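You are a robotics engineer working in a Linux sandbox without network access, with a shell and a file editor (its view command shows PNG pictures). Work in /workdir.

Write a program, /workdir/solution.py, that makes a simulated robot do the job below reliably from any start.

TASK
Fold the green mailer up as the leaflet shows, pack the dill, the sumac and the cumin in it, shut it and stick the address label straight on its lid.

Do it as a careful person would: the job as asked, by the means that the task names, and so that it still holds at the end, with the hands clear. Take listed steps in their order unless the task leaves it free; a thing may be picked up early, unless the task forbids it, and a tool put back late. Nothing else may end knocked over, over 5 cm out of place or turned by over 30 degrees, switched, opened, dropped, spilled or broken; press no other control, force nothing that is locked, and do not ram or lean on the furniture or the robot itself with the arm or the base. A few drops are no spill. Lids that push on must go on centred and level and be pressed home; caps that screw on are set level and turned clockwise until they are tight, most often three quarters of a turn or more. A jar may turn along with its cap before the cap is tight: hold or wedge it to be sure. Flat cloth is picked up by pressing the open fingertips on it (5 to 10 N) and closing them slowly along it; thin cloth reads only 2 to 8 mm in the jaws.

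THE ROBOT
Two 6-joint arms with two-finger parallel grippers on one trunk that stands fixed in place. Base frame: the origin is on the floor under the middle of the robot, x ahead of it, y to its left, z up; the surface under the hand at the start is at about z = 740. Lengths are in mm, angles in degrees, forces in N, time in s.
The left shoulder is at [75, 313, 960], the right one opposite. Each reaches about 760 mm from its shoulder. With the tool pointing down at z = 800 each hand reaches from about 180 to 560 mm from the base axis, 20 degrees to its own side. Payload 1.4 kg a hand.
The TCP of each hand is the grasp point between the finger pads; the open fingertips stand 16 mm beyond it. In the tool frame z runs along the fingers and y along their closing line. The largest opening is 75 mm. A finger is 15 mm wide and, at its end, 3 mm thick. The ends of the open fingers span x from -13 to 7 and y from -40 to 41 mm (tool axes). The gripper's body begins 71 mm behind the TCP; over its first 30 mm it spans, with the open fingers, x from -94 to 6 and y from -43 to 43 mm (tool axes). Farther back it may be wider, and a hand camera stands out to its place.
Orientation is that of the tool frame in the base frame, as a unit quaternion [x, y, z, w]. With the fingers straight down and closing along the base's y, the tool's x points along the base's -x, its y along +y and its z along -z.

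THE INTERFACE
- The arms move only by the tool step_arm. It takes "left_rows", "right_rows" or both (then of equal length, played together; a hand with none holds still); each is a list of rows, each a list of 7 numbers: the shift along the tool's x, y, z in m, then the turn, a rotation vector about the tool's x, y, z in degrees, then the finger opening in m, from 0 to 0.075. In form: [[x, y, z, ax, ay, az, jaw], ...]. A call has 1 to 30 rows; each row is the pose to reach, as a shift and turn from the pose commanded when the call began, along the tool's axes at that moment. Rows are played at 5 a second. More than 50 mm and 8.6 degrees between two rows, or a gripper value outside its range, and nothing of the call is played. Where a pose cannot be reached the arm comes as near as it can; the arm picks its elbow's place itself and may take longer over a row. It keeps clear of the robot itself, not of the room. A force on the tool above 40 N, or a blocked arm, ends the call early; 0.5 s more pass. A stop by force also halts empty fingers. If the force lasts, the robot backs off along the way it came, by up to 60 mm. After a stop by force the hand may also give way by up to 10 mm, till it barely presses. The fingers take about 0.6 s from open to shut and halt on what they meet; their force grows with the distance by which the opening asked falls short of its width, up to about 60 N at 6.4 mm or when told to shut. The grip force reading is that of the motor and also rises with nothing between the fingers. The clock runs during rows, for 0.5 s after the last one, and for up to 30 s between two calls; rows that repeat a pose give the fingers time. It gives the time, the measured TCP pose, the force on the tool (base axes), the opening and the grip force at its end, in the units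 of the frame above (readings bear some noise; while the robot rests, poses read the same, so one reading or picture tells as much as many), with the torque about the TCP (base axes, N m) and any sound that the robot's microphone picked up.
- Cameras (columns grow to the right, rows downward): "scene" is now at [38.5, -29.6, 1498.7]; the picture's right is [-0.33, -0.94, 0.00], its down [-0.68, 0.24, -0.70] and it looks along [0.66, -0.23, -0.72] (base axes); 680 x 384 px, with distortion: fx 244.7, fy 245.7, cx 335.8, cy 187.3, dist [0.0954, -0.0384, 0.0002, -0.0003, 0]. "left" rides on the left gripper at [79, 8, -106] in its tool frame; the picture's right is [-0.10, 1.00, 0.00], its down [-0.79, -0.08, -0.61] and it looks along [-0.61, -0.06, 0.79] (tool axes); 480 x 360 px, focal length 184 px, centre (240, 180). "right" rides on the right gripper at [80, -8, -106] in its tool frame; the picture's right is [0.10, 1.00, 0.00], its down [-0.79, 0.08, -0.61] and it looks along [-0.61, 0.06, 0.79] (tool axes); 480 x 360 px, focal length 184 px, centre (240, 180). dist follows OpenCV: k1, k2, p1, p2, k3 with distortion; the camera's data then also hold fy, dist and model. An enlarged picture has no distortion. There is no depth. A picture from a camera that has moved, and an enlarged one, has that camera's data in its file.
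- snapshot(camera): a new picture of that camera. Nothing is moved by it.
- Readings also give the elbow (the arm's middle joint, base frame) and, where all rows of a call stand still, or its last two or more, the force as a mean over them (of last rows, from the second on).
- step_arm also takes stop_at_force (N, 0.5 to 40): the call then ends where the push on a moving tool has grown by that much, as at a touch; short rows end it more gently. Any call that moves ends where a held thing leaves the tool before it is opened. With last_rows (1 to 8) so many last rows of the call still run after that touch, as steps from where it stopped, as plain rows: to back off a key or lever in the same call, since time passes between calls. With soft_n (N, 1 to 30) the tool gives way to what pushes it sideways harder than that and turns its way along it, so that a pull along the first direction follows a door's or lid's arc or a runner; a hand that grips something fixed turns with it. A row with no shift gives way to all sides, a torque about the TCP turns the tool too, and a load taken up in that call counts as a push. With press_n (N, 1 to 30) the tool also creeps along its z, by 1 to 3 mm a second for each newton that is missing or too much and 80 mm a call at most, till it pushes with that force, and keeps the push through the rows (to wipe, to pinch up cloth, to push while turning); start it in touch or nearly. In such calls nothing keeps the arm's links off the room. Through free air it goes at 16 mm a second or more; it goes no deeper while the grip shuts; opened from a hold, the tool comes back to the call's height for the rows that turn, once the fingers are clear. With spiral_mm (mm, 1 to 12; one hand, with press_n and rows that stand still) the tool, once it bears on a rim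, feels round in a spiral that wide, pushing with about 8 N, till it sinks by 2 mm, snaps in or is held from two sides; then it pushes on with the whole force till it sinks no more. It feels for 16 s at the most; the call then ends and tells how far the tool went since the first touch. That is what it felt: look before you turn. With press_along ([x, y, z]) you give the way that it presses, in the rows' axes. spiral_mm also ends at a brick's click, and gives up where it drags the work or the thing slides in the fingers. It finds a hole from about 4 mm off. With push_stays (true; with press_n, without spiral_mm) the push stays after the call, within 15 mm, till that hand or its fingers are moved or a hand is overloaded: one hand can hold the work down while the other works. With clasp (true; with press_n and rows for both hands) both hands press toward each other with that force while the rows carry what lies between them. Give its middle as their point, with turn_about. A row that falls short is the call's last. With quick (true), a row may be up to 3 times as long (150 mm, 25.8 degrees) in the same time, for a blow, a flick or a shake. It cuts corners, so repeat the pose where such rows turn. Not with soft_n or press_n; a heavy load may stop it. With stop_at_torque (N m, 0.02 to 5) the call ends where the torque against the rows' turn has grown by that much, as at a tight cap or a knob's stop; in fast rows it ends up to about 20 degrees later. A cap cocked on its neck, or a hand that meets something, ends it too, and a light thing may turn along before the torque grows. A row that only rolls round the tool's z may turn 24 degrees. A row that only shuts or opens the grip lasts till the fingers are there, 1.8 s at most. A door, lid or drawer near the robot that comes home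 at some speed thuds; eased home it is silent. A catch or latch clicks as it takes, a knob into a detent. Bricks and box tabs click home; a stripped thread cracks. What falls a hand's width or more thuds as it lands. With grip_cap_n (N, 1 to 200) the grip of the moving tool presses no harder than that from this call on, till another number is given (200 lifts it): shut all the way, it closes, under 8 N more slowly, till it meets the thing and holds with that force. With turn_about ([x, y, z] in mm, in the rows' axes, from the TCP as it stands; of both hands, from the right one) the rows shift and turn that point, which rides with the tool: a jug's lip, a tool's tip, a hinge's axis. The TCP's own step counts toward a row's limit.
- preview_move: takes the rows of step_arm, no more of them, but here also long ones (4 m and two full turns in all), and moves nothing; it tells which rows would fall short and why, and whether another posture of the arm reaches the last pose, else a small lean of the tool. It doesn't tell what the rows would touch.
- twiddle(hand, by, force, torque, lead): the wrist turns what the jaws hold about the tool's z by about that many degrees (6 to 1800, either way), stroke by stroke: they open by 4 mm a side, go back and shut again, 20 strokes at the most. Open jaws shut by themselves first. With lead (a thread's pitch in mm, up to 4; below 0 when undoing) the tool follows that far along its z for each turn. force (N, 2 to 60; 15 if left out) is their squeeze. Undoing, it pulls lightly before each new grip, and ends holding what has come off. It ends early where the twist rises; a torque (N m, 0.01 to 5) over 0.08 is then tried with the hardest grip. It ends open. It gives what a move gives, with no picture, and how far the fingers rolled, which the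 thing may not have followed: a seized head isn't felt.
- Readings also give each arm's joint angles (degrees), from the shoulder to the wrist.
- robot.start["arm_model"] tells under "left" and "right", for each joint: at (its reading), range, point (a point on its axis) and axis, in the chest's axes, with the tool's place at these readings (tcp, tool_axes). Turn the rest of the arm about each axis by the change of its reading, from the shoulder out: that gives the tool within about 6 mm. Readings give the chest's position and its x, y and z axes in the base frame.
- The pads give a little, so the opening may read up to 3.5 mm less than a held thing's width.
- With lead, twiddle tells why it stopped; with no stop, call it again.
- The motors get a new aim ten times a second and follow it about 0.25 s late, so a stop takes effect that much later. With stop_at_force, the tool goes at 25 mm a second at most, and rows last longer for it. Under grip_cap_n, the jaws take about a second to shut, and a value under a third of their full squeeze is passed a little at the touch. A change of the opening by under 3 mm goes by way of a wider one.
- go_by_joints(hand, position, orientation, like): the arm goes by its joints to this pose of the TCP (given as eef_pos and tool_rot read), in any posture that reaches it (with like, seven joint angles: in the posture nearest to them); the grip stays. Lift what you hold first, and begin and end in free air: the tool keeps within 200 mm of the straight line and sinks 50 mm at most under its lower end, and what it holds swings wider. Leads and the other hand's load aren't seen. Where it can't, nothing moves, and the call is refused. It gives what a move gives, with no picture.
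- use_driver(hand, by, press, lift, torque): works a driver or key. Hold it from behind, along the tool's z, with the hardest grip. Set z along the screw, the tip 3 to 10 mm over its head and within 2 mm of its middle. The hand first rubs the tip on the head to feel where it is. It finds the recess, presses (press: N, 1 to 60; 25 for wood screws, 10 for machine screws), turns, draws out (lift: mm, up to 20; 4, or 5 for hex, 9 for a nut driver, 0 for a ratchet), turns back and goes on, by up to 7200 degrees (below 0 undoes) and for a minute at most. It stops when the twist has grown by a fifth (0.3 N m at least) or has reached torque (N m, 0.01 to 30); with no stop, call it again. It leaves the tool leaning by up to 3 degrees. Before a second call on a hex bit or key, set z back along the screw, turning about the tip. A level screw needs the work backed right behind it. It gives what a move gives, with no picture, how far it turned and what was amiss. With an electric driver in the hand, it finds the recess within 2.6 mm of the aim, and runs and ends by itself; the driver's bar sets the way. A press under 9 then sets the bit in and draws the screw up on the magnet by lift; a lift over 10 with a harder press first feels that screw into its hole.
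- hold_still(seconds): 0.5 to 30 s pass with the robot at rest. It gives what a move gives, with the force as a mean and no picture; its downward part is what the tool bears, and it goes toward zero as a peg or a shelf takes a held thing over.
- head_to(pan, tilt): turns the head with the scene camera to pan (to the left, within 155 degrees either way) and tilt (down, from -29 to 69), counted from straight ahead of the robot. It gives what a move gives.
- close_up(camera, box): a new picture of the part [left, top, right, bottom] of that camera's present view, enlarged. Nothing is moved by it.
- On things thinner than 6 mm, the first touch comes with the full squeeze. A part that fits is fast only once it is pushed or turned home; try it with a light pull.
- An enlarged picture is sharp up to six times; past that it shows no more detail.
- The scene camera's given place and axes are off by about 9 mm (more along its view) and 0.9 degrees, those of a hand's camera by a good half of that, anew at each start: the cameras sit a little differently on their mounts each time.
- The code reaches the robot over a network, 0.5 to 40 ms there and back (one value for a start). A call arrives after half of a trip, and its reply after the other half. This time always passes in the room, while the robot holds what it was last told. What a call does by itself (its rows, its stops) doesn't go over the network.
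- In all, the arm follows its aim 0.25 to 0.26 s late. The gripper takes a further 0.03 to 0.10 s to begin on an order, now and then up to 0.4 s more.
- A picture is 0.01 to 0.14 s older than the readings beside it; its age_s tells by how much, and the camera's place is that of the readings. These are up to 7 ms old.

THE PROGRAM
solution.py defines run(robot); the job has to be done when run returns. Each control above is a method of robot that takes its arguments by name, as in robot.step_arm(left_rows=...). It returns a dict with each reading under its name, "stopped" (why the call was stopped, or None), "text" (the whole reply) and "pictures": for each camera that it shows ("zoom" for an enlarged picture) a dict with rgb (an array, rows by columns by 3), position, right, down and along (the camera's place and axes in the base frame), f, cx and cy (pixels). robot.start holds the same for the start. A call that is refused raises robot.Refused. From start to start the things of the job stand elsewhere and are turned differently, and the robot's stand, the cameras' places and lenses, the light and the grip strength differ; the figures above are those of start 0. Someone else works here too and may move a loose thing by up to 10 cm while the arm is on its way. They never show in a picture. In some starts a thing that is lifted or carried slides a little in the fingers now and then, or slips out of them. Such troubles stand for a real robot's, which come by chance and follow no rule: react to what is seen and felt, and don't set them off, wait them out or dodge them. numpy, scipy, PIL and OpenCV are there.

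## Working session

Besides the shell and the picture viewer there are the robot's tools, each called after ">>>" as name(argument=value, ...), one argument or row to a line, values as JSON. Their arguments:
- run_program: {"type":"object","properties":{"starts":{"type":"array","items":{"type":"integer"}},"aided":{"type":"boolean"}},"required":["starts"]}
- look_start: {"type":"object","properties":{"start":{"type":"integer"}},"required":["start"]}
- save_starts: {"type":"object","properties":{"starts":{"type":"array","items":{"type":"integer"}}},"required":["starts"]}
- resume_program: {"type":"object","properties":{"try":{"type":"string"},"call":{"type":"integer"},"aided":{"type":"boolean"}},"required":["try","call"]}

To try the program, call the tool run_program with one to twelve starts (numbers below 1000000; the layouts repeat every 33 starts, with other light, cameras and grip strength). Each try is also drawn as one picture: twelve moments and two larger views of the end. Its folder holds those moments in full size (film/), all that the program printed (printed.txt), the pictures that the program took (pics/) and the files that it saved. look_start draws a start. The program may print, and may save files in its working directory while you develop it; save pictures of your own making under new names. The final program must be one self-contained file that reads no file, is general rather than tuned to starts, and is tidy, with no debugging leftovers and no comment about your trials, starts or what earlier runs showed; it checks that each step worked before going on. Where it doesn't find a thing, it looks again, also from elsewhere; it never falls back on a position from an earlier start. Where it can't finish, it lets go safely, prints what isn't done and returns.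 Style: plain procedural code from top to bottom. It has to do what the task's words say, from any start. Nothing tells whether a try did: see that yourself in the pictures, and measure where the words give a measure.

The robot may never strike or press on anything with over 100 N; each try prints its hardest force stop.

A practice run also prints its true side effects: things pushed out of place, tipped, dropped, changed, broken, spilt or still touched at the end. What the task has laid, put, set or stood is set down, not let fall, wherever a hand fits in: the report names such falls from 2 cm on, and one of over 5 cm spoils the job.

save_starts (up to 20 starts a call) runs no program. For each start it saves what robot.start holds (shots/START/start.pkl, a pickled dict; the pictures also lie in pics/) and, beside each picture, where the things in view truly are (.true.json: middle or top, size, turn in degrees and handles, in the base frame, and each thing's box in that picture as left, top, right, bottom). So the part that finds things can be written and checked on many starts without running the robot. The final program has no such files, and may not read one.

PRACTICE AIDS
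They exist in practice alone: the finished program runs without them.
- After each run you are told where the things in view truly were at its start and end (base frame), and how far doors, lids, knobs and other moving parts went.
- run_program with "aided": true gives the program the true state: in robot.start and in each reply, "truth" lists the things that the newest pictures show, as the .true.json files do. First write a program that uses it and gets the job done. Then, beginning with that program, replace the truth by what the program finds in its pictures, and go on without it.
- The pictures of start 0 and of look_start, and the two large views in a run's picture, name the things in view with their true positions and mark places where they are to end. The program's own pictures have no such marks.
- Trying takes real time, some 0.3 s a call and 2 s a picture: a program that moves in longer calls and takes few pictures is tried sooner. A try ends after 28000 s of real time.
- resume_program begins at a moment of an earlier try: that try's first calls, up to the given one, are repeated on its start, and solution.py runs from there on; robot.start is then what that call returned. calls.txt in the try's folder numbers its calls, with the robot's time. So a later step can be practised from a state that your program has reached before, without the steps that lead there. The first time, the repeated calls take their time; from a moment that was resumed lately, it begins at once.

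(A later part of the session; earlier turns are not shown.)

```bash
cd /workdir; cat src/p2_see.py; cat dev/mock.py; cat dev/last.sh dev/b.sh
```

```text
# ---------------------------------------------------------------- cameras

def project(cam, P):
    d = np.asarray(P, float) - cam["position"]
    depth = np.maximum(d @ cam["along"], 1.0)
    a, b = d @ cam["right"] / depth, d @ cam["down"] / depth
    if "dist" in cam:
        k1, k2, p1, p2, k3 = cam["dist"]
        r = np.minimum(a * a + b * b, 2.5)
        g = 1 + k1 * r + k2 * r ** 2 + k3 * r ** 3
        a, b = a * g + 2 * p1 * a * b + p2 * (r + 2 * a * a), b * g + p1 * (r + 2 * b * b) + 2 * p2 * a * b
    return np.stack([cam["cx"] + cam["f"] * a, cam["cy"] + cam.get("fy", cam["f"]) * b], -1)


def sample(image, uv):
    uv = (uv - 0.5).astype(np.float32)
    return cv2.remap(image, uv[..., 0], uv[..., 1], cv2.INTER_LINEAR, borderMode=cv2.BORDER_CONSTANT)


def axes_of(cam):
    return np.column_stack([cam["right"], cam["down"], cam["along"]])


def placed(cam, position, axes):
    return dict(cam, position=position, right=axes[:, 0], down=axes[:, 1], along=axes[:, 2])


def shifted(cam, x):
    return placed(cam, cam["position"] + x[:3], turn(*x[3:]) @ axes_of(cam))


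def scene_view():
    S["wide"] = S["robot"].snapshot(camera="scene")["pictures"]["scene"]
    return shifted(S["wide"], S["head"])


def scene_zoom(P, radius):
    """An enlarged picture from the head of what lies within radius of the point P."""
    cam = shifted(S["wide"], S["head"])
    height, width = cam["rgb"].shape[:2]
    u, v = project(cam, P)
    down = min(height / 2, radius * cam["f"] / np.linalg.norm(P - cam["position"]))
    across = down * width / height
    u, v = np.clip(u, across, width - across), np.clip(v, down, height - down)
    reply = S["robot"].close_up(camera="scene", box=[int(u - across), int(v - down), int(u + across), int(v + down)])
    note_picture(reply)
    return shifted(reply["pictures"]["zoom"], S["head"])


def hand_view(hand):
    cam = S["robot"].snapshot(camera=hand)["pictures"][hand]
    return on_hand(hand, cam, joints(hand)), cam


def on_hand(hand, cam, q, cal=None):
    """The hand's camera where the calibration puts it."""
    cal = S["cal"][hand] if cal is None else cal
    p, R = true_chain(hand, q, cal)[:2]
    offset, axes = S["mount"][hand]
    return placed(cam, p + R @ (offset + cal[12:15]), R @ turn(*cal[15:18]) @ axes)


def from_above(cam, z, scale):
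    """The picture laid flat at height z: rows run along x and columns along y, from (100, -700) on."""
    x, y = np.meshgrid(np.arange(100, 900, scale), np.arange(-700, 700, scale), indexing="ij")
    return sample(cam["rgb"], project(cam, np.stack([x, y, np.full_like(x, z)], -1).astype(float))).astype(np.float32)


def greenness(rgb):
    return (rgb[..., 1] - rgb[..., 0]) / (rgb[..., 1] + rgb[..., 0] + 10)


# ---------------------------------------------------------------- the flat blank

CARD = 2.8
HALF_OUTLINE = [
    [(0, -87.5), (5.5, -89), (9.5, -93), (11, -98.5), (89.5, -98.5), (89.5, -96.5), (106, -96), (131, -81),
     (131, -52.5), (127.5, -49)],
    [(131, -47.7), (145.7, -47.7), (145.7, -43.5), (202.5, -40.5), (202.5, -12)],
    [(202.5, 12), (202.5, 40.5), (145.7, 43.5), (145.7, 47.7), (131, 47.7)],
    [(127.5, 49), (131, 52.5), (131, 81.5), (106, 96.5), (96, 96.7)],
    [(94, 104.5), (100, 108), (112, 119), (125, 139), (125, 166), (82.5, 181), (82.5, 188)],
    [(77, 189), (77, 213), (75.3, 221.5), (70.7, 228.3), (64, 232.8), (56, 234.5), (0, 234.5)]]


def blank_polygon():
    half = np.array([p for part in HALF_OUTLINE for p in part], float)
    both = np.vstack([half, half[::-1] * [-1, 1]])
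    return np.c_[both, np.zeros(len(both))]


def blank_outline():
    """Points along the blank's rim and their outward normals."""
    points, normals = [], []
    for part in HALF_OUTLINE:
        for a, b in zip(np.array(part[:-1], float), np.array(part[1:], float)):
            count, d = int(np.linalg.norm(b - a) / 5), unit(b - a)
            for k in range(count):
                x, y = a + (b - a) * (k + 0.5) / count
                points += [(x, y, 0), (-x, y, 0)]
                normals += [(d[1], -d[0], 0), (-d[1], -d[0], 0)]
    return np.array(points), np.array(normals)


def find_rim(cam, place, reach):
    """Looks for the blank's rim within reach pixels of where it is expected.

    Gives the rim points (box frame) that were found, their pixels and the rim's normals in the picture.
    """
    P, N = blank_outline()
    P[:, 2] = np.where(((to_box(cam["position"], place) - P) * N).sum(1) > 0, 0, CARD)
    height, width = cam["rgb"].shape[:2]
    uv = project(cam, to_world(P, place))
    along = project(cam, to_world(P + np.cross(UP, N), place)) - uv
    normal = along[:, ::-1] * [1, -1] / (np.linalg.norm(along, axis=1)[:, None] + 1e-9)
    normal *= np.sign(((project(cam, to_world(P + N, place)) - uv) * normal).sum(1))[:, None]
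    s = np.arange(-reach - 5, reach + 5.1, 0.5)
    profile = sample(cam["rgb"].astype(np.float32), uv[:, None] + s[None, :, None] * normal[:, None])
    red, green = profile[..., 0], greenness(profile)
    lit = profile[..., 1] > 45
    if lit.sum() < 200:
        return P[:0], uv[:0], normal[:0]
    table, card = np.percentile(green[lit], [15, 85])
    k = np.arange(10, len(s) - 10)
    fits = (np.maximum(green[:, k - 6], green[:, k - 10]) > table + 0.55 * (card - table))
    fits &= (green[:, k + 5] < table + 0.3 * (card - table)) & (red[:, k + 5] > 1.3 * red[:, k - 6])
    score = (red[:, k + 2] - red[:, k - 2]) * fits
    best, i = (score * (1 - 0.5 * np.abs(s[k]) / (reach + 1))).argmax(1), np.arange(len(P))
    near = k[best][:, None] + np.arange(-3, 4)
    weight = np.maximum(red[i[:, None], near + 1] - red[i[:, None], near - 1], 0) ** 2 + 1e-6
    found = uv + ((weight * s[near]).sum(1) / weight.sum(1))[:, None] * normal
    ok = (score[i, best] > 8) & (found > 6).all(1) & (found < [width - 6, height - 6]).all(1)
    ok &= (to_world(P, place) - cam["position"]) @ cam["along"] > 30
    return P[ok], found[ok], normal[ok]


def fit_camera(cam, place, reaches):
    """The camera's shift and turn that lay the blank's rim on the picture, and how many points agree."""
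    x, agree = np.zeros(6), 0
    for reach in reaches:
        P, found, normal = find_rim(shifted(cam, x), place, reach)
        if len(P) < 20:
            return x, 0

        def misfit(x):
            return ((project(shifted(cam, x), to_world(P, place)) - found) * normal).sum(1)

        prior = np.array([0.03, 0.03, 0.03, 0.1, 0.1, 0.1]) * reach / 25
        x = least_squares(lambda x: np.r_[misfit(x), x * prior], x, loss="cauchy", f_scale=max(0.4, reach / 6)).x
        agree = (np.abs(misfit(x)) < 1).sum()
    return x, agree


def fit_blank(cam, place, reaches):
    """The place of the flat blank near a guess, and how many rim points agree."""
    place, agree = np.array(place, float), 0
    for reach in reaches:
        P, found, normal = find_rim(cam, place, reach)
        if len(P) < 20:
            return place, 0

        def misfit(x):
            return ((project(cam, to_world(P, x)) - found) * normal).sum(1)

        place = least_squares(misfit, place, loss="cauchy", f_scale=max(0.4, reach / 6)).x
        agree = (np.abs(misfit(place)) < 1).sum()
    return place, agree


def search_blank(cam):
    """The rough place of the flat blank anywhere on the table, and the share of it that looks green."""
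    top = from_above(cam, TABLE, 4)
    green = greenness(top)
    table = np.median(green[top[..., 1] > 60])
    mask = ((green > table + 0.16) & (top[..., 1] > 30)).astype(np.float32)
    mask = cv2.copyMakeBorder(mask, 65, 65, 65, 65, cv2.BORDER_CONSTANT)
    best = (-1, None)
    for yaw in range(-180, 180, 4):
        shape = np.zeros((131, 131), np.float32)
        corners = (blank_polygon() @ turn(0, 0, yaw).T)[:, 1::-1] / 4 + 65
        cv2.fillPoly(shape, [np.round(corners * 16).astype(np.int32)], 1, shift=4)
        weights = (2 * shape - cv2.dilate(shape, np.ones((9, 9)))) / shape.sum()
        _, share, _, (column, row) = cv2.minMaxLoc(cv2.matchTemplate(mask, weights, cv2.TM_CCORR))
        if share > best[0]:
            best = share, np.array([100 + 4.0 * row, -700 + 4.0 * column, yaw])
    return best[1], best[0]


def find_table_edge(cam, near):
    """The table's front edge as x = a + b y, from the step in brightness on the robot's side of the place near."""
    x, y = np.meshgrid(np.arange(150, near[0] - 40, 1.0), np.arange(-280, 281, 10.0) + near[1])
    rgb = sample(cam["rgb"].astype(np.float32), project(cam, np.stack([x, y, np.full_like(x, TABLE)], -1)))
    bright = np.log(cv2.blur(rgb[..., 0], (3, 1)) + 10)
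    rise = np.clip(bright[:, 6:] - bright[:, :-6], 0, 0.5) * (bright[:, 6:] > np.percentile(bright[:, -30:], 60) - 0.5)
    best = (-1, None)
    for slope in np.arange(-0.3, 0.301, 0.004):
        columns = np.arange(rise.shape[1]) + np.round(slope * (y[:, :1] - near[1])).astype(int)
        inside = (columns >= 0) & (columns < rise.shape[1])
        score = (np.take_along_axis(rise, np.clip(columns, 0, rise.shape[1] - 1), 1) * inside).mean(0)
        score = np.convolve(score, [0.2] * 5, "same")
        if score.max() > best[0]:
            best = score.max(), np.array([153 + score.argmax() - slope * near[1], slope])
    return best[1], best[0]


# ---------------------------------------------------------------- calibration of an arm

def fingertips(hand, shots):
    """The pixels of the two open fingertips in the hand's camera."""
    image = np.percentile([cam["rgb"][..., 1] for cam, _, _ in shots], 75, axis=0).astype(np.float32)
    cam, tips = placed(shots[0][0], *S["mount"][hand]), []
    for y in (-38.5, 38.5):
        guess = project(cam, [5, y, TIP])
        along = unit(guess - project(cam, [0, y, 0]))
        across = np.array([-along[1], along[0]])
        s, t = np.meshgrid(np.arange(-30, 22, 0.25), np.arange(-24, 24, 0.25), indexing="ij")
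        patch = sample(image, guess + s[..., None] * along + t[..., None] * across)
        dark = patch < (np.percentile(patch[:40], 15) + np.percentile(patch[-60:], 30)) / 2
        labels = cv2.connectedComponents(dark.astype(np.uint8))[1]
        finger = labels == np.bincount(labels[:8][dark[:8]], minlength=2).argmax()
        end = np.nonzero(finger.sum(1) >= 8)[0].max()
        tips.append(guess + s[end, 0] * along + t[0][finger[end - 4]].mean() * across)
    return np.array(tips)


def fit_arm(hand, shots, tips=None):
    """Fits the arm's calibration to where the blank shows its camera to have been. Gives each shot's misfit."""
    spread = np.r_[[3] * 6, 12, 12, 4, [1] * 3, [4] * 3, [0.5] * 3, [0.4] * 3]
    usual = np.r_[np.zeros(18), 0.4, 0, 0]
    offset, axes = S["mount"][hand]

    def misfits(cal):
        out = []
        for cam, q, seen in shots:
            guess = on_hand(hand, cam, q, cal)
            spin = turn_of(axes_of(seen) @ axes_of(guess).T)
            slip = seen["position"] + 150 * seen["along"] - guess["position"] - 150 * guess["along"]
            out.append(np.r_[slip, 4 * spin])
        return np.array(out)

    def residuals(cal):
        out = np.r_[(misfits(cal) * weights[:, None]).ravel(), 0.7 * (cal - usual) / spread]
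        if tips is None:
            return out
        cam = placed(shots[0][0], offset + cal[12:15], turn(*cal[15:18]) @ axes)
        return np.r_[out, 3 * (project(cam, [[5.8, -38.5, 15.3], [5.8, 38.5, 15.3]]) - tips).ravel()]

    cal, weights = S["cal"][hand], np.ones(len(shots))
    for _ in range(2 if tips is None else 5):
        r = residuals(cal)
        J = np.array([(residuals(cal + 0.01 * e) - r) / 0.01 for e in np.eye(len(cal))]).T
        cal = cal - np.linalg.lstsq(J, r, rcond=None)[0]
        weights = 1 / np.sqrt(1 + (misfits(cal) ** 2).sum(1) / 9)
    S["cal"][hand] = cal
    return np.linalg.norm(misfits(cal), axis=1)
"""dry run of ../solution.py on a kinematic stand-in"""
import sys,pickle,json,runpy,os,copy
exec(open('/workdir/dev/off.py').read())
def segd(a,b,c,d):
    t=np.linspace(0,1,12)[:,None]; P=a+t*(b-a); e=d-c; s=np.clip((P-c)@e/(e@e+1e-9),0,1)[:,None]
    return np.linalg.norm(P-c-s*e,axis=1).min()
def caps(m,q):
    P,Q,p,ax=fk(m,q); w=P+Q@[-44,0,-110]
    return [('upper',p[1],p[2],40),('fore',p[2],p[3],38),('wrist',p[3],p[4],70),('yawm',p[4]-ax[4]*30,p[4]+ax[4]*80*np.sign((p[5]-p[4])@ax[4]),35),('roll',p[5],w,34),('camc',P+Q@[-20,0,-125],P+Q@[88,0,-118],24),('bodyc',P+Q@[-70,0,-90],P+Q@[-20,0,-90],40)]
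def armgap(ml,ql,mr,qr):
    return min((segd(a[1],a[2],b[1],b[2])-a[3]-b[3],a[0],b[0]) for a in caps(ml,ql) for b in caps(mr,qr))
def bodygap(m,q):
    out=[]
    for n,a,b,r in caps(m,q)[1:]:
        P=a+np.linspace(0,1,8)[:,None]*(b-a); out.append((np.linalg.norm(np.maximum(np.c_[P[:,0]-160,np.abs(P[:,1])-440,P[:,2]-880],0),axis=1).min()-r,n))
    return min(out)
class Mock:
    class Refused(Exception): pass
    def __init__(s,st):
        s.start=pickle.load(open('/workdir/shots/%d/start.pkl'%st,'rb')); t=json.load(open('/workdir/shots/%d/pics/000_scene.true.json'%st))
        s.start['truth']=t; s.r={k:v for k,v in s.start.items() if k!='pictures'}; s.n=0
        s.m={h:arm_model(s.start,h) for h in HANDS}; s.q={h:np.array(s.start[h+'_joint angles'])[JI] for h in HANDS}
        s.c={h:(np.array(s.start[h+'_eef_pos']),Rot.from_quat(s.start[h+'_tool_rot']).as_matrix()) for h in HANDS}; s.j={h:75 for h in HANDS}
    def reply(s): return dict(copy.deepcopy(s.r),text='',stopped=None)
    def head_to(s,**k): return s.reply()
    def hold_still(s,seconds): s.r['clock']+=seconds; return s.reply()
    def snapshot(s,camera): return dict(pictures={camera:s.start['pictures'][camera]})
    def close_up(s,camera,box): return dict(pictures={'zoom':s.start['pictures'][camera]})
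    def step_arm(s,left_rows=None,right_rows=None,**k):
        s.n+=1; rows={h:r for h,r in zip(HANDS,(left_rows,right_rows)) if r}; c0=dict(s.c); warn={}
        def w(key,v,txt):
            if key not in warn or v<warn[key][0]: warn[key]=(v,txt)
        n=len(list(rows.values())[0]); assert n<=30
        for i in range(n):
            for h,r in rows.items():
                p,R=c0[h]; r=r[i]; p,R=p+R@np.array(r[:3])*1000,R@rv(r[3:6]); assert 0<=r[6]<=0.075,r
                qk=3 if k.get("quick") else 1; assert np.linalg.norm(p-s.c[h][0])<=50*qk and np.linalg.norm(rvec(R.T@s.c[h][1]))<=8.6*qk,('row too long',s.n,i)
                s.c[h]=(p,R); s.j[h]=r[6]*1000; s.q[h],e=ik(s.m[h],p,R,s.q[h])
                if e>1: w(h+'ik',-e,'%s ik %.1f q %s'%(h,e,s.q[h]))
                g=bodygap(s.m[h],s.q[h])
                if g[0]<15: w(h+'b',g[0],'%s body %.0f %s row %d'%(h,*g,i))
            g=armgap(s.m['left'],s.q['left'],s.m['right'],s.q['right'])
            if g[0]<15: w('a',g[0],'arms %.0f %s %s row %d'%(*g,i))
            D=[d for d in dists(None,{h[0].upper():(s.c[h][0]+16*s.c[h][1][:,2]-[0,0,740],s.c[h][1],s.j[h]) for h in HANDS},12) if not(d[2]=='table' and d[1][1:4] in('tip','fin'))]
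            if D: w('h',D[0][0],'hands %s row %d'%(D[0],i))
        for v in warn.values(): print('call',s.n,v[1])
        for h in rows:
            q=s.q[h]; s.r[h+'_eef_pos']=s.c[h][0].tolist(); s.r[h+'_tool_rot']=Rot.from_matrix(s.c[h][1]).as_quat().tolist(); s.r[h+'_joint angles']=[q[0],q[1],0,*q[2:]]; s.r[h+'_opening']=s.j[h]
        s.r['clock']+=n*.2+.5
        return s.reply()
if __name__=='__main__':
    os.makedirs('/tmp/mock',exist_ok=True); os.chdir('/tmp/mock'); os.system('rm -f *')
    m=Mock(int(sys.argv[1])); runpy.run_path('/workdir/solution.py')['run'](m); print('calls',m.n,'clock',round(m.r['clock']))
    os.system('grep UNREACH log.txt | head -5')
#!/bin/bash
# last.sh cols scale
cd /workdir; date; d=$(ls -d runs/* | tail -1); echo $d; python3 -c "
import re,sys
s=open('$d/log.txt').read(); s=re.sub(r'\n {4,}',' | ',s); s=re.sub(r' +',' ',s).replace('[ ','[').replace(' ]',']')
print('\n'.join(l[:260] for l in s.split('\n')))"; ls $d/pics/*zoom.png >/dev/null 2>&1 && python3 dev/mont.py /tmp/m.png ${1:-3} ${2:-0.7} $d/pics/*zoom.png || rm -f /tmp/m.png
#!/bin/bash
cd /workdir/dev; cat lib0.py kin.py fit0.py cal.py calc.py ctl.py ctl2.py "$@" > ../solution.py; python3 -m py_compile ../solution.py; date
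```

```bash
cd /workdir; cat dev/geo.py dev/off.py dev/kin.py dev/cal.py dev/ctl2.py dev/e12.py dev/e13.py dev/viz.py dev/mont.py; ls runs
```

```text
"""offline geometry: hands, blank, distances, drawing (box frame)"""
import numpy as np, cv2
from scipy.spatial import ConvexHull
from scipy.spatial.transform import Rotation as Rot
def rv(x): return Rot.from_rotvec(np.radians(x)).as_matrix()
def boxv(x,y,z): return np.array([(a,b,c) for a in x for b in y for c in z],float)
def sect(secs,s): return np.array([(x,s*y,z) for z,x0,t in secs for x in(x0,5) for y in(0,t)],float)
def cyl(r,z0,z1,x=0): return np.array([(x+r*np.cos(a),r*np.sin(a),z) for a in np.arange(12)*np.pi/6 for z in(z0,z1)])
HP={}
for s,n in((1,'p'),(-1,'m')):
    HP['tip'+n]=sect([(16,-7,3),(-10,-30,6)],s); HP['fin'+n]=sect([(-10,-30,6),(-30,-48,13),(-65,-90,22),(-71,-90,22)],s)
HP['body']=boxv((-94,6),(-43,43),(-101,-71)); HP['motor']=cyl(30,-185,-101,-44)
HP['conn']=boxv((-98,-70),(-16,16),(-135,-101))
HP['cam']=boxv((-16,16),(-16,16),(-16,16))@rv([0,-38,0]).T+[88,0,-118]; HP['stalk']=boxv((-20,85),(-14,14),(-135,-119))
T=2.8
POLY={'base':[(-93,-46.5),(93,-46.5),(93,46.5),(-93,46.5)],'fw':[(-89.5,-98.5),(89.5,-98.5),(89.5,-46.5),(-89.5,-46.5)],
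 'bw':[(-89.5,99),(89.5,99),(89.5,46.5),(-89.5,46.5)],'lid':[(-81.7,99),(81.7,99),(81.7,188),(-81.7,188)],
 'tuck':[(s*x,y) for s in(1,-1) for x,y in((77,188),(77,213),(70.7,228.3),(56,234.5))]}
HINGE={'fw':('base',(0,-46.5),(-1,0,0)),'bw':('base',(0,46.5),(1,0,0)),'lid':('bw',(0,99),(1,0,0)),'tuck':('lid',(0,188),(1,0,0))}
for s,n in((1,'r'),(-1,'l')):
    for k,par,x,pl in(('fe','fw',89.5,[(89.5,-96.5),(106,-96),(131,-81),(131,-49),(89.5,-49)]),('be','bw',89.5,[(89.5,96.5),(106,96.5),(131,81),(131,49),(89.5,49)]),
        ('ow','base',93,[(93,-47.7),(145.7,-47.7),(145.7,47.7),(93,47.7)]),('wt',n+'ow',145.7,[(145.7,-43.5),(152.8,-43.2),(152.8,43.2),(145.7,43.5)]),
        ('iw',n+'wt',152.8,[(152.8,-43.2),(202.5,-40.5),(202.5,40.5),(152.8,43.2)]),('wg','lid',81.7,[(81.7,181),(125,166),(125,139),(112,119),(100,108),(81.7,101.5)])):
        POLY[n+k]=[(s*a,b) for a,b in pl]; HINGE[n+k]=(par,(s*x,0),(0,-s,0))
BP={k:np.array([(x,y,z) for x,y in v for z in(0,T)],float) for k,v in POLY.items()}
def panel_poses(A):
    out={'base':(np.zeros(3),np.eye(3))}
    for k,(par,(x,y),ax) in HINGE.items():
        p,R=out[par]; Q=rv(np.array(ax)*A.get(k,0)); o=np.array([x,y,T/2]); out[k]=(p+R@(o-Q@o),R@Q)
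    return out
def on(A,k,P):
    p,R=panel_poses(A)[k]; return p+R@np.array(P,float)
PARTS={**{'L'+k:v for k,v in HP.items()},**{'R'+k:v for k,v in HP.items()},**BP}
FACES={}
for k,v in PARTS.items():
    H=ConvexHull(v); f={}
    for s,e in zip(H.simplices,H.equations): f.setdefault(tuple(e.round(3)),set()).update(s)
    FACES[k]=[]
    for e,s in f.items():
        s=list(s); P=v[s]; c=P.mean(0); a=(P[0]-c)/np.linalg.norm(P[0]-c); b=np.cross(e[:3],a)
        FACES[k].append((np.array(e[:3]),P[np.argsort(np.arctan2((P-c)@b,(P-c)@a))]))
NRM={k:np.array([n for n,_ in f]) for k,f in FACES.items()}; EDG={}
for k,f in FACES.items():
    e=np.vstack([P-np.roll(P,1,0) for _,P in f]); e/=np.linalg.norm(e,axis=1)[:,None]; keep=[]
    for x in e:
        if all(abs(x@y)<0.995 for y in keep): keep.append(x)
    EDG[k]=np.array(keep)
def poses(A,hands):
    """hands: {'L':(tip,R,jaw)} tip = tool point (0,0,16) in the box frame"""
    out=dict(panel_poses(A)) if A is not None else {}
    for h,(t,R,j) in hands.items():
        p=np.array(t,float)-16*R[:,2]
        for k in HP: out[h+k]=(p+R[:,1]*j/2*({'p':1,'m':-1}[k[-1]] if k[:3] in('tip','fin') else 0),R)
    return out
def dists(A,hands,lim=25):
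    P=poses(A,hands)
    V={k:p+PARTS[k]@R.T for k,(p,R) in P.items()}; lo={k:v.min(0) for k,v in V.items()}; hi={k:v.max(0) for k,v in V.items()}; out=[]
    def d(a,b):
        if max((lo[a]-hi[b]).max(),(lo[b]-hi[a]).max())>lim: return
        c=np.cross((EDG[a]@P[a][1].T)[:,None],EDG[b]@P[b][1].T).reshape(-1,3); n=np.linalg.norm(c,axis=1); c=c[n>.02]/n[n>.02,None]
        w=(V[a][:,None]-V[b]).reshape(-1,3); w=w[(w*w).sum(1).argmin()]
        ax=np.vstack([NRM[a]@P[a][1].T,NRM[b]@P[b][1].T,c,w/(np.linalg.norm(w)+1e-9)+1e-9]); x,y=V[a]@ax.T,V[b]@ax.T
        g=np.maximum(x.min(0)-y.max(0),y.min(0)-x.max(0)).max()
        if g<lim: out.append((round(float(g),1),a,b))
    for h in hands:
        for k in HP:
            if A is not None:
                for b in BP: d(h+k,b)
            z=(P[h+k][0]+PARTS[h+k]@P[h+k][1].T)[:,2].min()
            if z<lim: out.append((round(float(z),1),h+k,'table'))
    if len(hands)==2:
        for a in HP:
            for b in HP: d('L'+a,'R'+b)
    return sorted(out)
def brief(D,n=8):
    seen={}
    for x,a,b in D:
        key=(a[0],b[0] if b[0] in 'LR' else b)
        seen.setdefault(key,'%s-%s %.1f'%(a,b,x))
    return ', '.join(list(seen.values())[:n])
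def draw(A,hands,az=-60,el=30,sc=1.3,c=(0,20,50),size=(520,440),txt=''):
    P=poses(A,hands); W,H=size
    f=np.array([np.cos(np.radians(el))*np.cos(np.radians(az)),np.cos(np.radians(el))*np.sin(np.radians(az)),np.sin(np.radians(el))])
    r=np.array([-np.sin(np.radians(az)),np.cos(np.radians(az)),0]); u=np.cross(f,r)
    im=np.full((H,W,3),225,np.uint8); Z=np.full((H,W),-1e9); yy,xx=np.mgrid[:H,:W]
    for k,(p,R) in P.items():
        col=np.array((200,110,70) if k[0]=='L' else (70,90,210) if k[0]=='R' else (90,170,90))
        for n,F in FACES[k]:
            n=R@n
            if n@f<=1e-3: continue
            Q=p+F@R.T-c; uv=np.c_[W/2+sc*Q@r,H/2-sc*Q@u]; m=np.zeros((H,W),np.uint8)
            pts=(uv*16).astype(np.int32); cv2.fillConvexPoly(m,pts,1,shift=4); cv2.polylines(m,[pts],True,2,shift=4); i=m>0
            z=np.clip((Q[0]@n-(n@r)*(xx[i]-W/2)/sc+(n@u)*(yy[i]-H/2)/sc)/(n@f),(Q@f).min(),(Q@f).max())
            ok=z>Z[i]; a,b=yy[i][ok],xx[i][ok]; Z[a,b]=z[ok]
            im[a,b]=(col*(0.65+0.35*(n@np.array([.3,-.4,.86])))*np.where(m[a,b]==2,.5,1)[:,None]).clip(0,255)
    cv2.putText(im,txt,(4,14),0,.45,(0,0,0),1); return im
def sheet(ims,cols=3,fn='/tmp/g.png'):
    ims=ims+[ims[0]*0]*(-len(ims)%cols); cv2.imwrite(fn,np.vstack([np.hstack(ims[i:i+cols]) for i in range(0,len(ims),cols)]))
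import sys; sys.path.insert(0,'/workdir/dev')
import builtins
for f in('lib0','kin','fit0','cal','calc','ctl','ctl2'): exec(open('/workdir/dev/%s.py'%f).read())
print=builtins.print
from geo import *
MOD={h:{k:np.array(v) for k,v in MODELS[h[0]=='L' and 'left' or 'right'].items()} for h in 'LR'}
def hand(cam,lean=(0,0)):
    """cam: azimuth of the camera side (box frame, deg); lean: the hand's top leans toward (X,Y) by this vector (deg)"""
    return rv([-lean[1],lean[0],0])@frame([0,0,-1],[sd(cam),-cd(cam),0])
def reach(h,tip,R,box=(400,0,-90)):
    setbox(box[:2],box[2]); Rw=S['B'][1]@R; p=W(tip)-16*Rw[:,2]; m=MOD[h]; best=None
    d=p-m['point'][0]; a=np.degrees(np.arctan2(d[1],d[0]))
    for j6 in(0,-90,90):
        q,e=ik(m,p,Rw,[a,40,90,45,90,j6],80)
        if best is None or e<best[1]-0.01: best=(q,e)
        if e<0.1: break
    q,e=best; return q,e,np.minimum(q-m['range'][:,0],m['range'][:,1]-q).min()
JI=[0,1,3,4,5,6]
def arm_model(start,h):
    m=start['arm_model'][h]; C=np.array(start['chest axes'],float).T; o=np.array(start['chest position'],float)
    return dict(at=np.array(m['at'])[JI],range=np.array(m['range'])[JI],point=np.array(m['point'])[JI]@C.T+o,
        axis=np.array([unit(a) for a in np.array(m['axis'])[JI]])@C.T,tcp=C@np.array(m['tcp'])+o,R=Rot.from_matrix(C@np.array(m['tool_axes']).T).as_matrix())
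def rod(a,t):
    K=np.array([[0,-a[2],a[1]],[a[2],0,-a[0]],[-a[1],a[0],0]]); return np.eye(3)+np.sin(t)*K+(1-np.cos(t))*K@K
def fk(m,q):
    R=np.eye(3); t=np.zeros(3); pts=[]; axs=[]
    for k in range(6):
        pts.append(R@m['point'][k]+t); axs.append(R@m['axis'][k])
        Q=rod(m['axis'][k],np.radians(q[k]-m['at'][k]))
        t=t+R@(m['point'][k]-Q@m['point'][k]); R=R@Q
    return R@m['tcp']+t,R@m['R'],np.array(pts),np.array(axs)
def ik(m,p,R,q0,it=60):
    q=np.array(q0,float)
    for _ in range(it):
        P,Q,pts,axs=fk(m,q)
        e=np.r_[p-P,150*Rot.from_matrix(R@Q.T).as_rotvec()]
        if np.linalg.norm(e)<0.05: break
        J=np.vstack([np.cross(axs,P-pts).T,150*axs.T])
        d=np.degrees(np.linalg.solve(J.T@J+25*np.eye(6),J.T@e))
        q=np.clip(q+d*min(1,15/np.abs(d).max()),m['range'][:,0],m['range'][:,1])
    return q,np.linalg.norm(e)
def rv(x): return Rot.from_rotvec(np.radians(x)).as_matrix()
def rvec(R): return np.degrees(Rot.from_matrix(R).as_rotvec())
def axes(c): return np.column_stack([c['right'],c['down'],c['along']])
def tau(P,Q,pts,axs):
    com=np.array([(pts[2]+pts[3])/2,(pts[3]+pts[4])/2,pts[5],P+Q@[-38,0,-95]]); w=np.array([.98,.47,.4,.7])*9.81e-3
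    out=np.zeros(6)
    for j in(2,3,4):
        d=w[j-2:]@(com[j-2:]-pts[j]); out[j]=-d[1]*axs[j][0]+d[0]*axs[j][1]
    return out
def true_fk(m,x,q):
    t=tau(*fk(m,q))
    P,Q,_,_=fk(m,q+x[:6]+np.r_[0,0,x[18:21],0]*(t-[0,0,4.8,0.3,0,0]))
    G=rv(x[9:12]); o=m['point'][0]
    return o+G@(P-o)+x[6:9],G@Q
def apexes(pics,tc,Rc):
    im=np.percentile(np.array([c['rgb'][...,1] for c in pics],np.float32),75,axis=0).astype(np.float32)
    c=dict(pics[0],position=tc,right=Rc[:,0],down=Rc[:,1],along=Rc[:,2]); out=[]
    for y in(-38.5,38.5):
        a=proj(c,[5,y,16]); d=unit(a-proj(c,[0,y,0])); e=np.array([-d[1],d[0]])
        s,t=np.meshgrid(np.arange(-30,22,.25),np.arange(-24,24,.25),indexing='ij')
        p=sample(im,a+s[...,None]*d+t[...,None]*e)
        m=p<(np.percentile(p[:40],15)+np.percentile(p[-60:],30))/2
        n,lab=cv2.connectedComponents(m.astype(np.uint8)); m=lab==np.bincount(lab[:8][m[:8]]).argmax()
        i=np.nonzero(m.sum(1)>=8)[0].max(); out.append(a+s[i,0]*d+t[0][m[i-4]].mean()*e)
    return np.array(out)
def calibrate(m,shots,B,tip=(5.8,38.5,15.3),wt=3,verbose=False):
    O=[]
    for c,q in shots:
        d,x,res,ok,mm,o=fit_cam(c,B); P,Q,_,_=fk(m,q)
        O.append((q,Q.T@(c['position']-P),Q.T@axes(c),d['position'],axes(d)))
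    tc=np.mean([o[1] for o in O],0); Rc=Rot.from_matrix([o[2] for o in O]).mean().as_matrix()
    qs=[ik(m,c['position']-axes(c)@Rc.T@tc,axes(c)@Rc.T,q)[0] for c,q in shots]
    ap=apexes([c for c,q in shots],tc,Rc); T=np.array([[tip[0],-tip[1],tip[2]],tip])
    def res(x):
        out=[]; t=tc+x[12:15]; R=rv(x[15:18])@Rc
        for o,q in zip(O,qs):
            P,Q=true_fk(m,x,q); Q2=o[4]@R.T
            out.append(np.r_[o[3]-Q2@t-P,4*rvec(Q2@Q.T)])
        c=dict(shots[0][0],position=t,right=R[:,0],down=R[:,1],along=R[:,2])
        return np.array(out),(proj(c,T)-ap).ravel()
    pri=0.7/np.r_[[3]*6,[10,10,3],[1]*3,[4]*3,[.5]*3,[.4]*3]; x0=np.zeros(21); x0[18]=0.4
    x=x0.copy(); w=np.ones(len(O))
    def f(x):
        a,b=res(x); return np.r_[(a*w[:,None]).ravel(),wt*b,(x-x0)*pri]
    for it in range(6):
        r=f(x); J=np.array([(f(x+.01*e)-r)/.01 for e in np.eye(len(x))]).T
        x=x-np.linalg.lstsq(J,r,rcond=None)[0]
        w=1/np.sqrt(1+(res(x)[0]**2).sum(1)/9)
    a,b=res(x); t=tc+x[12:15]; R=rv(x[15:18])@Rc
    if verbose:
        rays=np.c_[(ap-[240,180])/shots[0][0]['f'],[1,1]]@R.T
        k=np.linalg.lstsq(np.array([[rays[0,0],-rays[1,0]],[rays[0,2],-rays[1,2]],[rays[0,1],-rays[1,1]]]),[0,0,-77],rcond=None)[0]
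        print('res',np.median(np.abs(a),0)*1.5,np.abs(a).max(0),'px',b,'\n x',x,'\n tips',t+k[:,None]*rays)
    return x,t,R
HINGE={'fw':('base',(0,-46.5),(-1,0,0)),'bw':('base',(0,46.5),(1,0,0)),'lid':('bw',(0,99),(1,0,0)),'tuck':('lid',(0,188),(1,0,0))}
for s_,n_ in((1,'r'),(-1,'l')):
    for k_,par_,x_ in(('fe','fw',89.5),('be','bw',89.5),('ow','base',93),('wt',n_+'ow',145.7),('iw',n_+'wt',152.8),('wg','lid',81.7)):
        HINGE[n_+k_]=(par_,(s_*x_,0),(0,-s_,0))
def panel(A,k):
    if k=='base': return np.zeros(3),np.eye(3)
    par,(x,y),ax=HINGE[k]; p,R=panel(A,par); Q=rv(np.array(ax)*A.get(k,0)); o=np.array([x,y,1.4])
    return p+R@(o-Q@o),R@Q
def onp(A,k,P):
    p,R=panel(A,k); return p+R@np.array(P,float)
def hq(cam,lx=0,ly=0): return rv([-ly,lx,0])@frame([0,0,-1],[sd(cam),-cd(cam),0])
def at(P,Q,j,off=(0,0)):
    """box-frame point P and hand axes Q -> world pose, tool point (off,16) at P"""
    R=S['B'][1]@Q; return (W(P)-R@[off[0],off[1],16],R,j)
def trim(h,pose,n=3,tol=0.7,atol=0.5):
    for _ in range(n):
        p,R=meas(h); e=pose[0]+16*pose[1][:,2]-p-16*R[:,2]; w=rvec(pose[1]@R.T)
        if np.abs(e).max()<tol and np.abs(w[:2]).max()<atol: break
        a,Q=S['aim'][h]; Q2=rv(w)@Q; play({h:line(h,a+16*Q[:,2]+e-16*Q2[:,2],Q2)})
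    a,Q=S['aim'][h]; return a+16*Q[:,2]-pose[0]-16*pose[1][:,2],Q@pose[1].T
def biased(pose,b):
    R=b[1]@pose[1]; return (pose[0]+16*pose[1][:,2]+b[0]-16*R[:,2],R,pose[2])
def rq(h,tag='',x=0):
    p,R=meas(h); r=S['r']; j=r[h+'_opening']; pc,Rc=S['aim'][h]
    print(tag,h[0],'t%.0f'%r['clock'],'tip',L(p+R@[x,0,16]),'cmd',L(pc+Rc@[x,0,16]),'dz %.1f'%(R[2,1]*j),'F',(S['B'][1].T@np.array(r[h+'_wrist_force'])).round(0),'op',j,'g%.0f'%r[h+'_grip_force'])
play0=play
def play(paths,**kw):
    n=max(len(v) for v in paths.values())
    paths={h:v+[v[-1]]*(n-len(v)) for h,v in paths.items()}
    out={h:[] for h in paths}; cur={h:(*S['aim'][h],0) for h in paths}
    for i in range(n):
        k=max(len(seg(cur[h],v[i],45,7.8)) for h,v in paths.items())
        for h,v in paths.items(): out[h]+=seg(cur[h],v[i],n=k); cur[h]=v[i]
    return play0(out,**kw)
def pin(h,n=18,rows=6):
    """press straight down with n newtons and leave the push on"""
    R=S['cmd'][h][1]; j=S['jaw'][h]
    r=S['r']=S['robot'].step_arm(**{h+'_rows':[[0,0,0,0,0,0,j/1000]]*rows},press_n=n,press_along=(R.T@[0,0,-1]).tolist(),push_stays=True)
    for l in r['text'].split('\n'):
        if not l.startswith(('clock','left_','right_','chest','head','left joints','right joints','stops so far')): print('TEXT',l)
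    return r
def wait(t): S['r']=S['robot'].hold_still(seconds=t)
def run(robot):
    init(robot,19); rebox()
    S['r']=robot.head_to(pan=0, tilt=62)
    r,l='right','left'
    C=np.array([104.,146,0]); Q0=hq(190,-2,0)
    def WG(A,j,z=0):
        return at(onp(A,'rwg',C+[0,0,z]),panel(A,'lid')[1]@Q0,j,(5,0))
    QL=hq(180,-35,0)
    play({l:goto(l,at([-150,-88,150],QL,0),at([-62,-88,60],QL,0),at([-62,-88,15],QL,0,(5,0))),r:goto(r,WG({},74,120),WG({},74,14))})
    b=trim(r,WG({},74,8)); rq(r,'hover',5); hz(r,1.6)
    play({r:goto(r,biased(WG({},74,-6),b),step=4),l:goto(l,at([-62,-88,-7],QL,0,(5,0)),step=6)}); rq(r,'down',5); rq(l,'pin',5)
    p,R=S['aim'][r]; play({r:[(p,R,40)]*6},grip_cap_n=35); rq(r,'shut',5); angs(); hz(r,1.6)
    def A1(t): e=min(t,20); return dict(fw=0,bw=e*.5,lid=e*.25,rwg=e*.25)
    def up(t):
        p,R,j=WG(A1(t),40); o=W([0,-46.5,1.4]); G=rv(Wd([t,0,0])); return (o+G@(p-o),G@R,j)
    for ts in((2,4,7,10),(14,18,22,26,30),(35,40,45)):
        play({r:[up(t) for t in ts]}); rq(r,'up%d'%ts[-1],5); angs()
    look([0,40,60],75); hz(r,1.6)
    play({r:[up(t) for t in(40,35,30,25)]}); angs()
    play({l:goto(l,at([-62,-110,45],QL,0,(5,0)),step=20)}); angs()
    def dn(t):
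        p,R,j=WG({},40); o=W([0,-46.5,1.4]); G=rv(Wd([t,0,0])); return (o+G@(p-o),G@R,j)
    play({r:[dn(t) for t in(20,15,10,6,3)]}); angs(); rq(r,'dn',5); rebox()
    QL=hq(180,-40,0)
    play({l:goto(l,at([-62,8,50],QL,0,(5,0)),at([-62,8,15],QL,0,(5,0)))+seg(at([-62,8,15],QL,0,(5,0)),at([-62,8,-9],QL,0,(5,0)),6)}); rq(l,'pin',5); angs()
    def A2(t): e=min(t,20); return dict(bw=t,lid=e*.5,rwg=e*.5)
    for ts in((6,10,14,18,22),(27,32,37,42),(47,52)):
        play({r:[WG(A2(t),40) for t in ts]}); rq(r,'bw%d'%ts[-1],5); angs()
    look([0,40,60],75)
    play({r:[WG(dict(bw=t),40) for t in(54,47,40,33)]}); angs()
    play({r:[WG(dict(bw=33),74)]*3+goto(r,WG(dict(bw=33),74,40))},grip_cap_n=200); angs()
    look([0,40,60],75)
def run(robot):
    init(robot,19); rebox()
    S['r']=robot.head_to(pan=0, tilt=62)
    r,l='right','left'
    C=np.array([100.,143.5,0]); Q0=hq(187,-2,0)
    def WG(A,j,z=0):
        return at(onp(A,'rwg',C+[0,0,z]),panel(A,'lid')[1]@Q0,j,(5,0))
    QL=hq(180,-35,0)
    play({l:goto(l,at([-150,-88,150],QL,0),at([-62,-88,40],QL,0)),r:goto(r,WG({},75,120),WG({},75,14))})
    for cap in(4,8,16):
        play({r:goto(r,WG({},75,12))},grip_cap_n=200)
        b=trim(r,WG({},75,6)); rq(r,'hover',5)
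        play({r:goto(r,biased(WG({},75,-1.5),b),step=4)}); rq(r,'down',5)
        p,R=S['aim'][r]; play({r:[(p,R,20)]*2},grip_cap_n=cap); rq(r,'shut%d'%cap,5); angs()
        for k in range(4):
            wait(1); rq(r,' ',5); angs()
        hz(r,2.2)
        play({r:[(p,R,75)]*2},grip_cap_n=200); rebox()
    play({l:goto(l,at([-62,-88,6],QL,0,(5,0)))}); rq(l,'over',5)
    pin(l,15); rq(l,'pin',5); wait(1); rq(l,'pin',5); angs()
    play({r:goto(r,WG({},75,12))}); rq(l,'pin',5)
    play({l:goto(l,at([-62,-88,30],QL,0,(5,0)))}); rq(l,'off',5)
import sys,json,cv2,numpy as np
sys.path.insert(0,'/workdir/dev')
from lib0 import *
from builtins import print
def load(path):
    c={k:(np.array(v) if isinstance(v,list) else v) for k,v in json.load(open(path[:-4]+'.json')).items()}
    c['rgb']=cv2.imread(path)[:,:,::-1].copy(); return c
def rect(c,o,ex,ey,xr,yr,s,grid=10):
    xs=np.arange(xr[0],xr[1],1/s); ys=np.arange(yr[1],yr[0],-1/s)
    X,Y=np.meshgrid(xs,ys); P=np.array(o)+X[...,None]*np.array(ex)+Y[...,None]*np.array(ey)
    uv=proj(c,P).astype(np.float32)-0.5
    im=cv2.remap(c['rgb'][:,:,::-1],uv[...,0],uv[...,1],cv2.INTER_CUBIC)
    if grid:
        ov=im.copy()
        for x in range(int(np.ceil(xr[0]/grid))*grid,xr[1],grid):
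            u=int(round((x-xr[0])*s)); cv2.line(ov,(u,0),(u,im.shape[0]),(255,255,255) if x%(5*grid) else (0,255,255),1)
        for y in range(int(np.ceil(yr[0]/grid))*grid,yr[1],grid):
            v=int(round((yr[1]-y)*s)); cv2.line(ov,(0,v),(im.shape[1],v),(255,255,255) if y%(5*grid) else (0,255,255),1)
        im=cv2.addWeighted(ov,0.25,im,0.75,0)
        for x in range(int(np.ceil(xr[0]/grid/5))*grid*5,xr[1],grid*5): cv2.putText(im,str(x),(int((x-xr[0])*s),12),0,0.45,(0,0,255),1)
        for y in range(int(np.ceil(yr[0]/grid/5))*grid*5,yr[1],grid*5): cv2.putText(im,str(y),(0,int((yr[1]-y)*s)),0,0.45,(0,0,255),1)
    return im
import sys,cv2,numpy as np
# usage: mont.py out cols scale files...
out,cols,sc=sys.argv[1],int(sys.argv[2]),float(sys.argv[3]); fs=sys.argv[4:]
ims=[]
for f in fs:
    im=cv2.imread(f); 
    im=cv2.resize(im,(int(680*sc),int(680*sc*im.shape[0]/im.shape[1])),interpolation=cv2.INTER_AREA if sc<1 else cv2.INTER_CUBIC)
    cv2.putText(im,f.split('/')[-1][:-4],(3,14),0,0.5,(0,255,255),1); ims.append(im)
rows=[]
for i in range(0,len(ims),cols):
    r=ims[i:i+cols]; H=max(x.shape[0] for x in r)
    r=[np.pad(x,((0,H-x.shape[0]),(0,0),(0,0))) for x in r]
    r+= [np.zeros_like(r[0])]*(cols-len(r)); rows.append(np.hstack(r))
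cv2.imwrite(out,np.vstack(rows))
002_start1
004_start1
005_start1
006_start19
007_start19
007_start27
007_start7
008_start19
008_start27
009_start19
009_start27
010_start19
011_start27
012_start27
013_start27
014_start27
015_start27
016_start27
017_start27
018_start27
019_start27
020_start27
021_start27
022_start27
023_start27
024_start27
025_start27
026_start19
027_start19
```

View /workdir/start0/pics/000_scene.png

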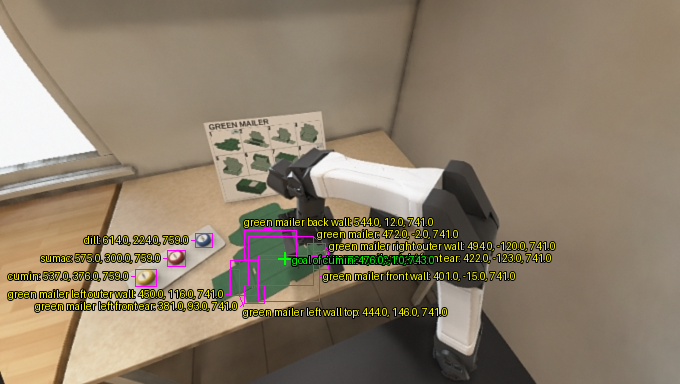

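```bash
cd /workdir; ls runs/004_start1/pics runs/005_start1/pics runs/027_start19; cat runs/027_start19/calls.txt | head -20; cat shots/27/pics/000_scene.true.json | head -c 3000; cat dev/lib0.py | head -60
```

```text
runs/004_start1/pics:
000_left.json
000_left.png
000_right.json
000_right.png
000_scene.json
000_scene.png
002_scene.json
002_scene.png
003_zoom.json
003_zoom.png
004_zoom.json
004_zoom.png
005_zoom.json
005_zoom.png
006_zoom.json
006_zoom.png
007_zoom.json
007_zoom.png
009_zoom.json
009_zoom.png
010_zoom.json
010_zoom.png
011_zoom.json
011_zoom.png

runs/005_start1/pics:
000_left.json
000_left.png
000_right.json
000_right.png
000_scene.json
000_scene.png
002_scene.json
002_scene.png
003_zoom.json
003_zoom.png
004_scene.json
004_scene.png
005_zoom.json
005_zoom.png
009_scene.json
009_scene.png
010_zoom.json
010_zoom.png
013_scene.json
013_scene.png
014_zoom.json
014_zoom.png
016_scene.json
016_scene.png
017_zoom.json
017_zoom.png
019_scene.json
019_scene.png
020_zoom.json
020_zoom.png
023_scene.json
023_scene.png
024_zoom.json
024_zoom.png

runs/027_start19:
calls.txt
film
film.png
log.txt
pics
printed.txt
solution.py
track.pkl
1 1.1 s head_to
2 5.7 s step_arm
3 6.4 s step_arm
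4 7.1 s step_arm
5 7.9 s step_arm
6 8.6 s step_arm
7 9.6 s step_arm
8 11.7 s step_arm
9 13.2 s hold_still
10 14.8 s hold_still
11 16.3 s hold_still
12 17.8 s hold_still
13 17.8 s close_up
14 20.0 s step_arm
15 21.0 s step_arm
16 21.7 s step_arm
17 22.6 s step_arm
18 23.6 s step_arm
19 27.9 s step_arm
20 29.4 s hold_still
{"time_s": 0.0, "things": [{"name": "green mailer", "centre": [412.0, 40.0, 741.0], "size": [186.0, 93.0, 3.0], "yaw": -95.0, "tilt": 0, "foot_top_z": [740.0, 743.0], "box": [303, 205, 371, 244]}, {"name": "dill", "centre": [583.0, 469.0, 759.0], "size": [42.0, 42.0, 22.0], "yaw": 109.0, "tilt": 0, "foot_top_z": [748.0, 770.0], "box": [206, 156, 221, 169]}, {"name": "green mailer inside", "top": [416.0, 40.0, 743.0], "size": [142.0, 66.0], "yaw": -95.0}, {"name": "sumac", "centre": [503.0, 441.0, 759.0], "size": [42.0, 42.0, 22.0], "yaw": 109.0, "tilt": 0, "foot_top_z": [748.0, 770.0], "box": [205, 176, 221, 191]}, {"name": "cumin", "centre": [422.0, 414.0, 759.0], "size": [42.0, 42.0, 22.0], "yaw": 109.0, "tilt": 0, "foot_top_z": [748.0, 770.0], "box": [204, 199, 221, 214]}, {"name": "address label", "centre": [474.0, -328.0, 815.0], "size": [50.0, 70.0, 0.0], "yaw": -94.0, "tilt": 0, "foot_top_z": [815.0, 816.0], "box": [463, 192, 486, 217]}, {"name": "label feeder", "centre": [521.0, -331.0, 777.0], "size": [120.0, 118.0, 75.0], "yaw": -94.0, "tilt": 0, "foot_top_z": [740.0, 815.0], "box": [441, 172, 497, 221]}, {"name": "green mailer right inner wall", "centre": [397.0, -138.0, 741.0], "handles": [[395.0, -156.0, 741.0]], "moves": "turns", "axis": [-1.0, 0.09, 0.0], "pivot": [399.0, -112.0, 741.0], "now": 0.0, "shut_open": [90.0, 0.0], "box": [389, 219, 409, 249]}, {"name": "green mailer right wall top", "centre": [399.0, -109.0, 741.0], "moves": "turns",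 "axis": [-1.0, 0.09, 0.0], "pivot": [400.0, -105.0, 741.0], "now": -0.0, "shut_open": [90.0, 0.0], "box": [386, 219, 391, 247]}, {"name": "white parcel board", "centre": [503.0, 441.0, 744.0], "size": [120.0, 260.0, 8.0], "yaw": 109.0, "tilt": 0, "foot_top_z": [740.0, 748.0], "box": [192, 152, 236, 226]}, {"name": "green mailer right outer wall", "centre": [402.0, -79.0, 741.0], "moves": "turns", "axis": [-1.0, 0.09, 0.0], "pivot": [404.0, -53.0, 741.0], "now": -0.0, "shut_open": [90.0, 0.0], "box": [367, 215, 389, 248]}, {"name": "green mailer right front ear", "centre": [332.0, -63.0, 741.0], "handles": [[334.0, -78.0, 741.0]], "moves": "turns", "axis": [-1.0, 0.09, 0.0], "pivot": [331.0, -43.0, 741.0], "now": -0.0, "shut_open": [90.0, 0.0], "box": [364, 244, 381, 262]}, {"name": "green mailer right back ear", "centre": [474.0, -75.0, 741.0], "handles": [[469.0, -90.0, 741.0]], "moves": "turns", "axis": [-1.0, 0.09, 0.0], "pivot": [478.0, -56.0, 741.0], "now": 0.0, "shut_open": [90.0, 0.0], "box": [370, 201, 385, 216]}]}import numpy as np, cv2, json, pickle
from scipy.spatial.transform import Rotation as Rot, Slerp
np.set_printoptions(precision=1, suppress=True, linewidth=200)
S = {}
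import builtins
def print(*a):
    with open('log.txt','a') as f: builtins.print(*a,file=f)
def unit(v):
    v=np.asarray(v,float); return v/np.linalg.norm(v)
def frame(z, y):
    z=unit(z); y=np.asarray(y,float); y=unit(y-z*(y@z))
    return np.column_stack([np.cross(y,z),y,z])
def init(robot):
    S['robot']=robot; S['r']=robot.start
    S['cmd']={h:meas(h) for h in('left','right')}
    S['jaw']={h:min(75,robot.start[h+'_opening']) for h in('left','right')}
def meas(h):
    r=S['r']; return np.array(r[h+'_eef_pos'],float), Rot.from_quat(r[h+'_tool_rot']).as_matrix()
def rows_for(h, poses):
    p0,R0=S['cmd'][h]
    return [[*(R0.T@(p-p0)/1000), *np.degrees(Rot.from_matrix(R0.T@R).as_rotvec()), j/1000] for p,R,j in poses]
def line(h,p,R=None,jaw=None,step=30,n=None):
    p0,R0=S['cmd'][h]; p=np.array(p,float)
    R=R0 if R is None else R; jaw=S['jaw'][h] if jaw is None else jaw
    rv=Rot.from_matrix(R0.T@R).as_rotvec()
    n=n or int(max(1,np.ceil(np.linalg.norm(p-p0)/step),np.ceil(np.degrees(np.linalg.norm(rv))/8)))
    return [(p0+(p-p0)*k/n,R0@Rot.from_rotvec(rv*k/n).as_matrix(),jaw) for k in range(1,n+1)]
def play(paths,**kw):
    n=max(len(v) for v in paths.values())
    paths={h:v+[v[-1]]*(n-len(v)) for h,v in paths.items()}
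    for i in range(0,n,30):
        a={h+'_rows':rows_for(h,v[i:i+30]) for h,v in paths.items()}
        r=S['r']=S['robot'].step_arm(**a,**kw)
        for h,v in paths.items():
            p,R,j=v[i:i+30][-1]; S['cmd'][h]=(p,R); S['jaw'][h]=j
        if r['stopped']:
            print('STOPPED',r['stopped'])
            for h in paths: S['cmd'][h]=meas(h)
            break
    return r
def go(h,p,R=None,jaw=None,step=30,**kw):
    return play({h:line(h,p,R,jaw,step)},**kw)
def rep(h,tag=''):
    p,R=meas(h); pc,Rc=S['cmd'][h]; r=S['r']
    print(tag,h,'t',r['clock'],'meas',p,'err',p-pc,'rot',np.degrees(Rot.from_matrix(R@Rc.T).as_rotvec()),'F',r[h+'_wrist_force'],'op',r[h+'_opening'],'q',r[h+'_joint angles'])
def proj(c,P):
    d=np.asarray(P,float)-c['position']
    x,y,z=d@c['right'],d@c['down'],d@c['along']
    a,b=x/z,y/z
    if 'dist' in c:
        k1,k2,p1,p2,k3=c['dist']; r2=a*a+b*b; g=1+k1*r2+k2*r2*r2+k3*r2**3
        a,b=a*g+2*p1*a*b+p2*(r2+2*a*a),b*g+p1*(r2+2*b*b)+2*p2*a*b
    return np.stack([c['cx']+c['f']*a,c['cy']+c.get('fy',c['f'])*b],-1)
def zoom(cam,P,half):
    r=S['robot'].snapshot(camera=cam); c=r['pictures'][cam]
    u,v=proj(c,P); H,W=c['rgb'].shape[:2]
    hh=half*H/W
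    u=np.clip(u,half,W-half); v=np.clip(v,hh,H-hh)
    return S['robot'].close_up(camera=cam,box=[int(u-half),int(v-hh),int(u+half),int(v+hh)])
DOWN=frame([0,0,-1],[0,1,0])
```

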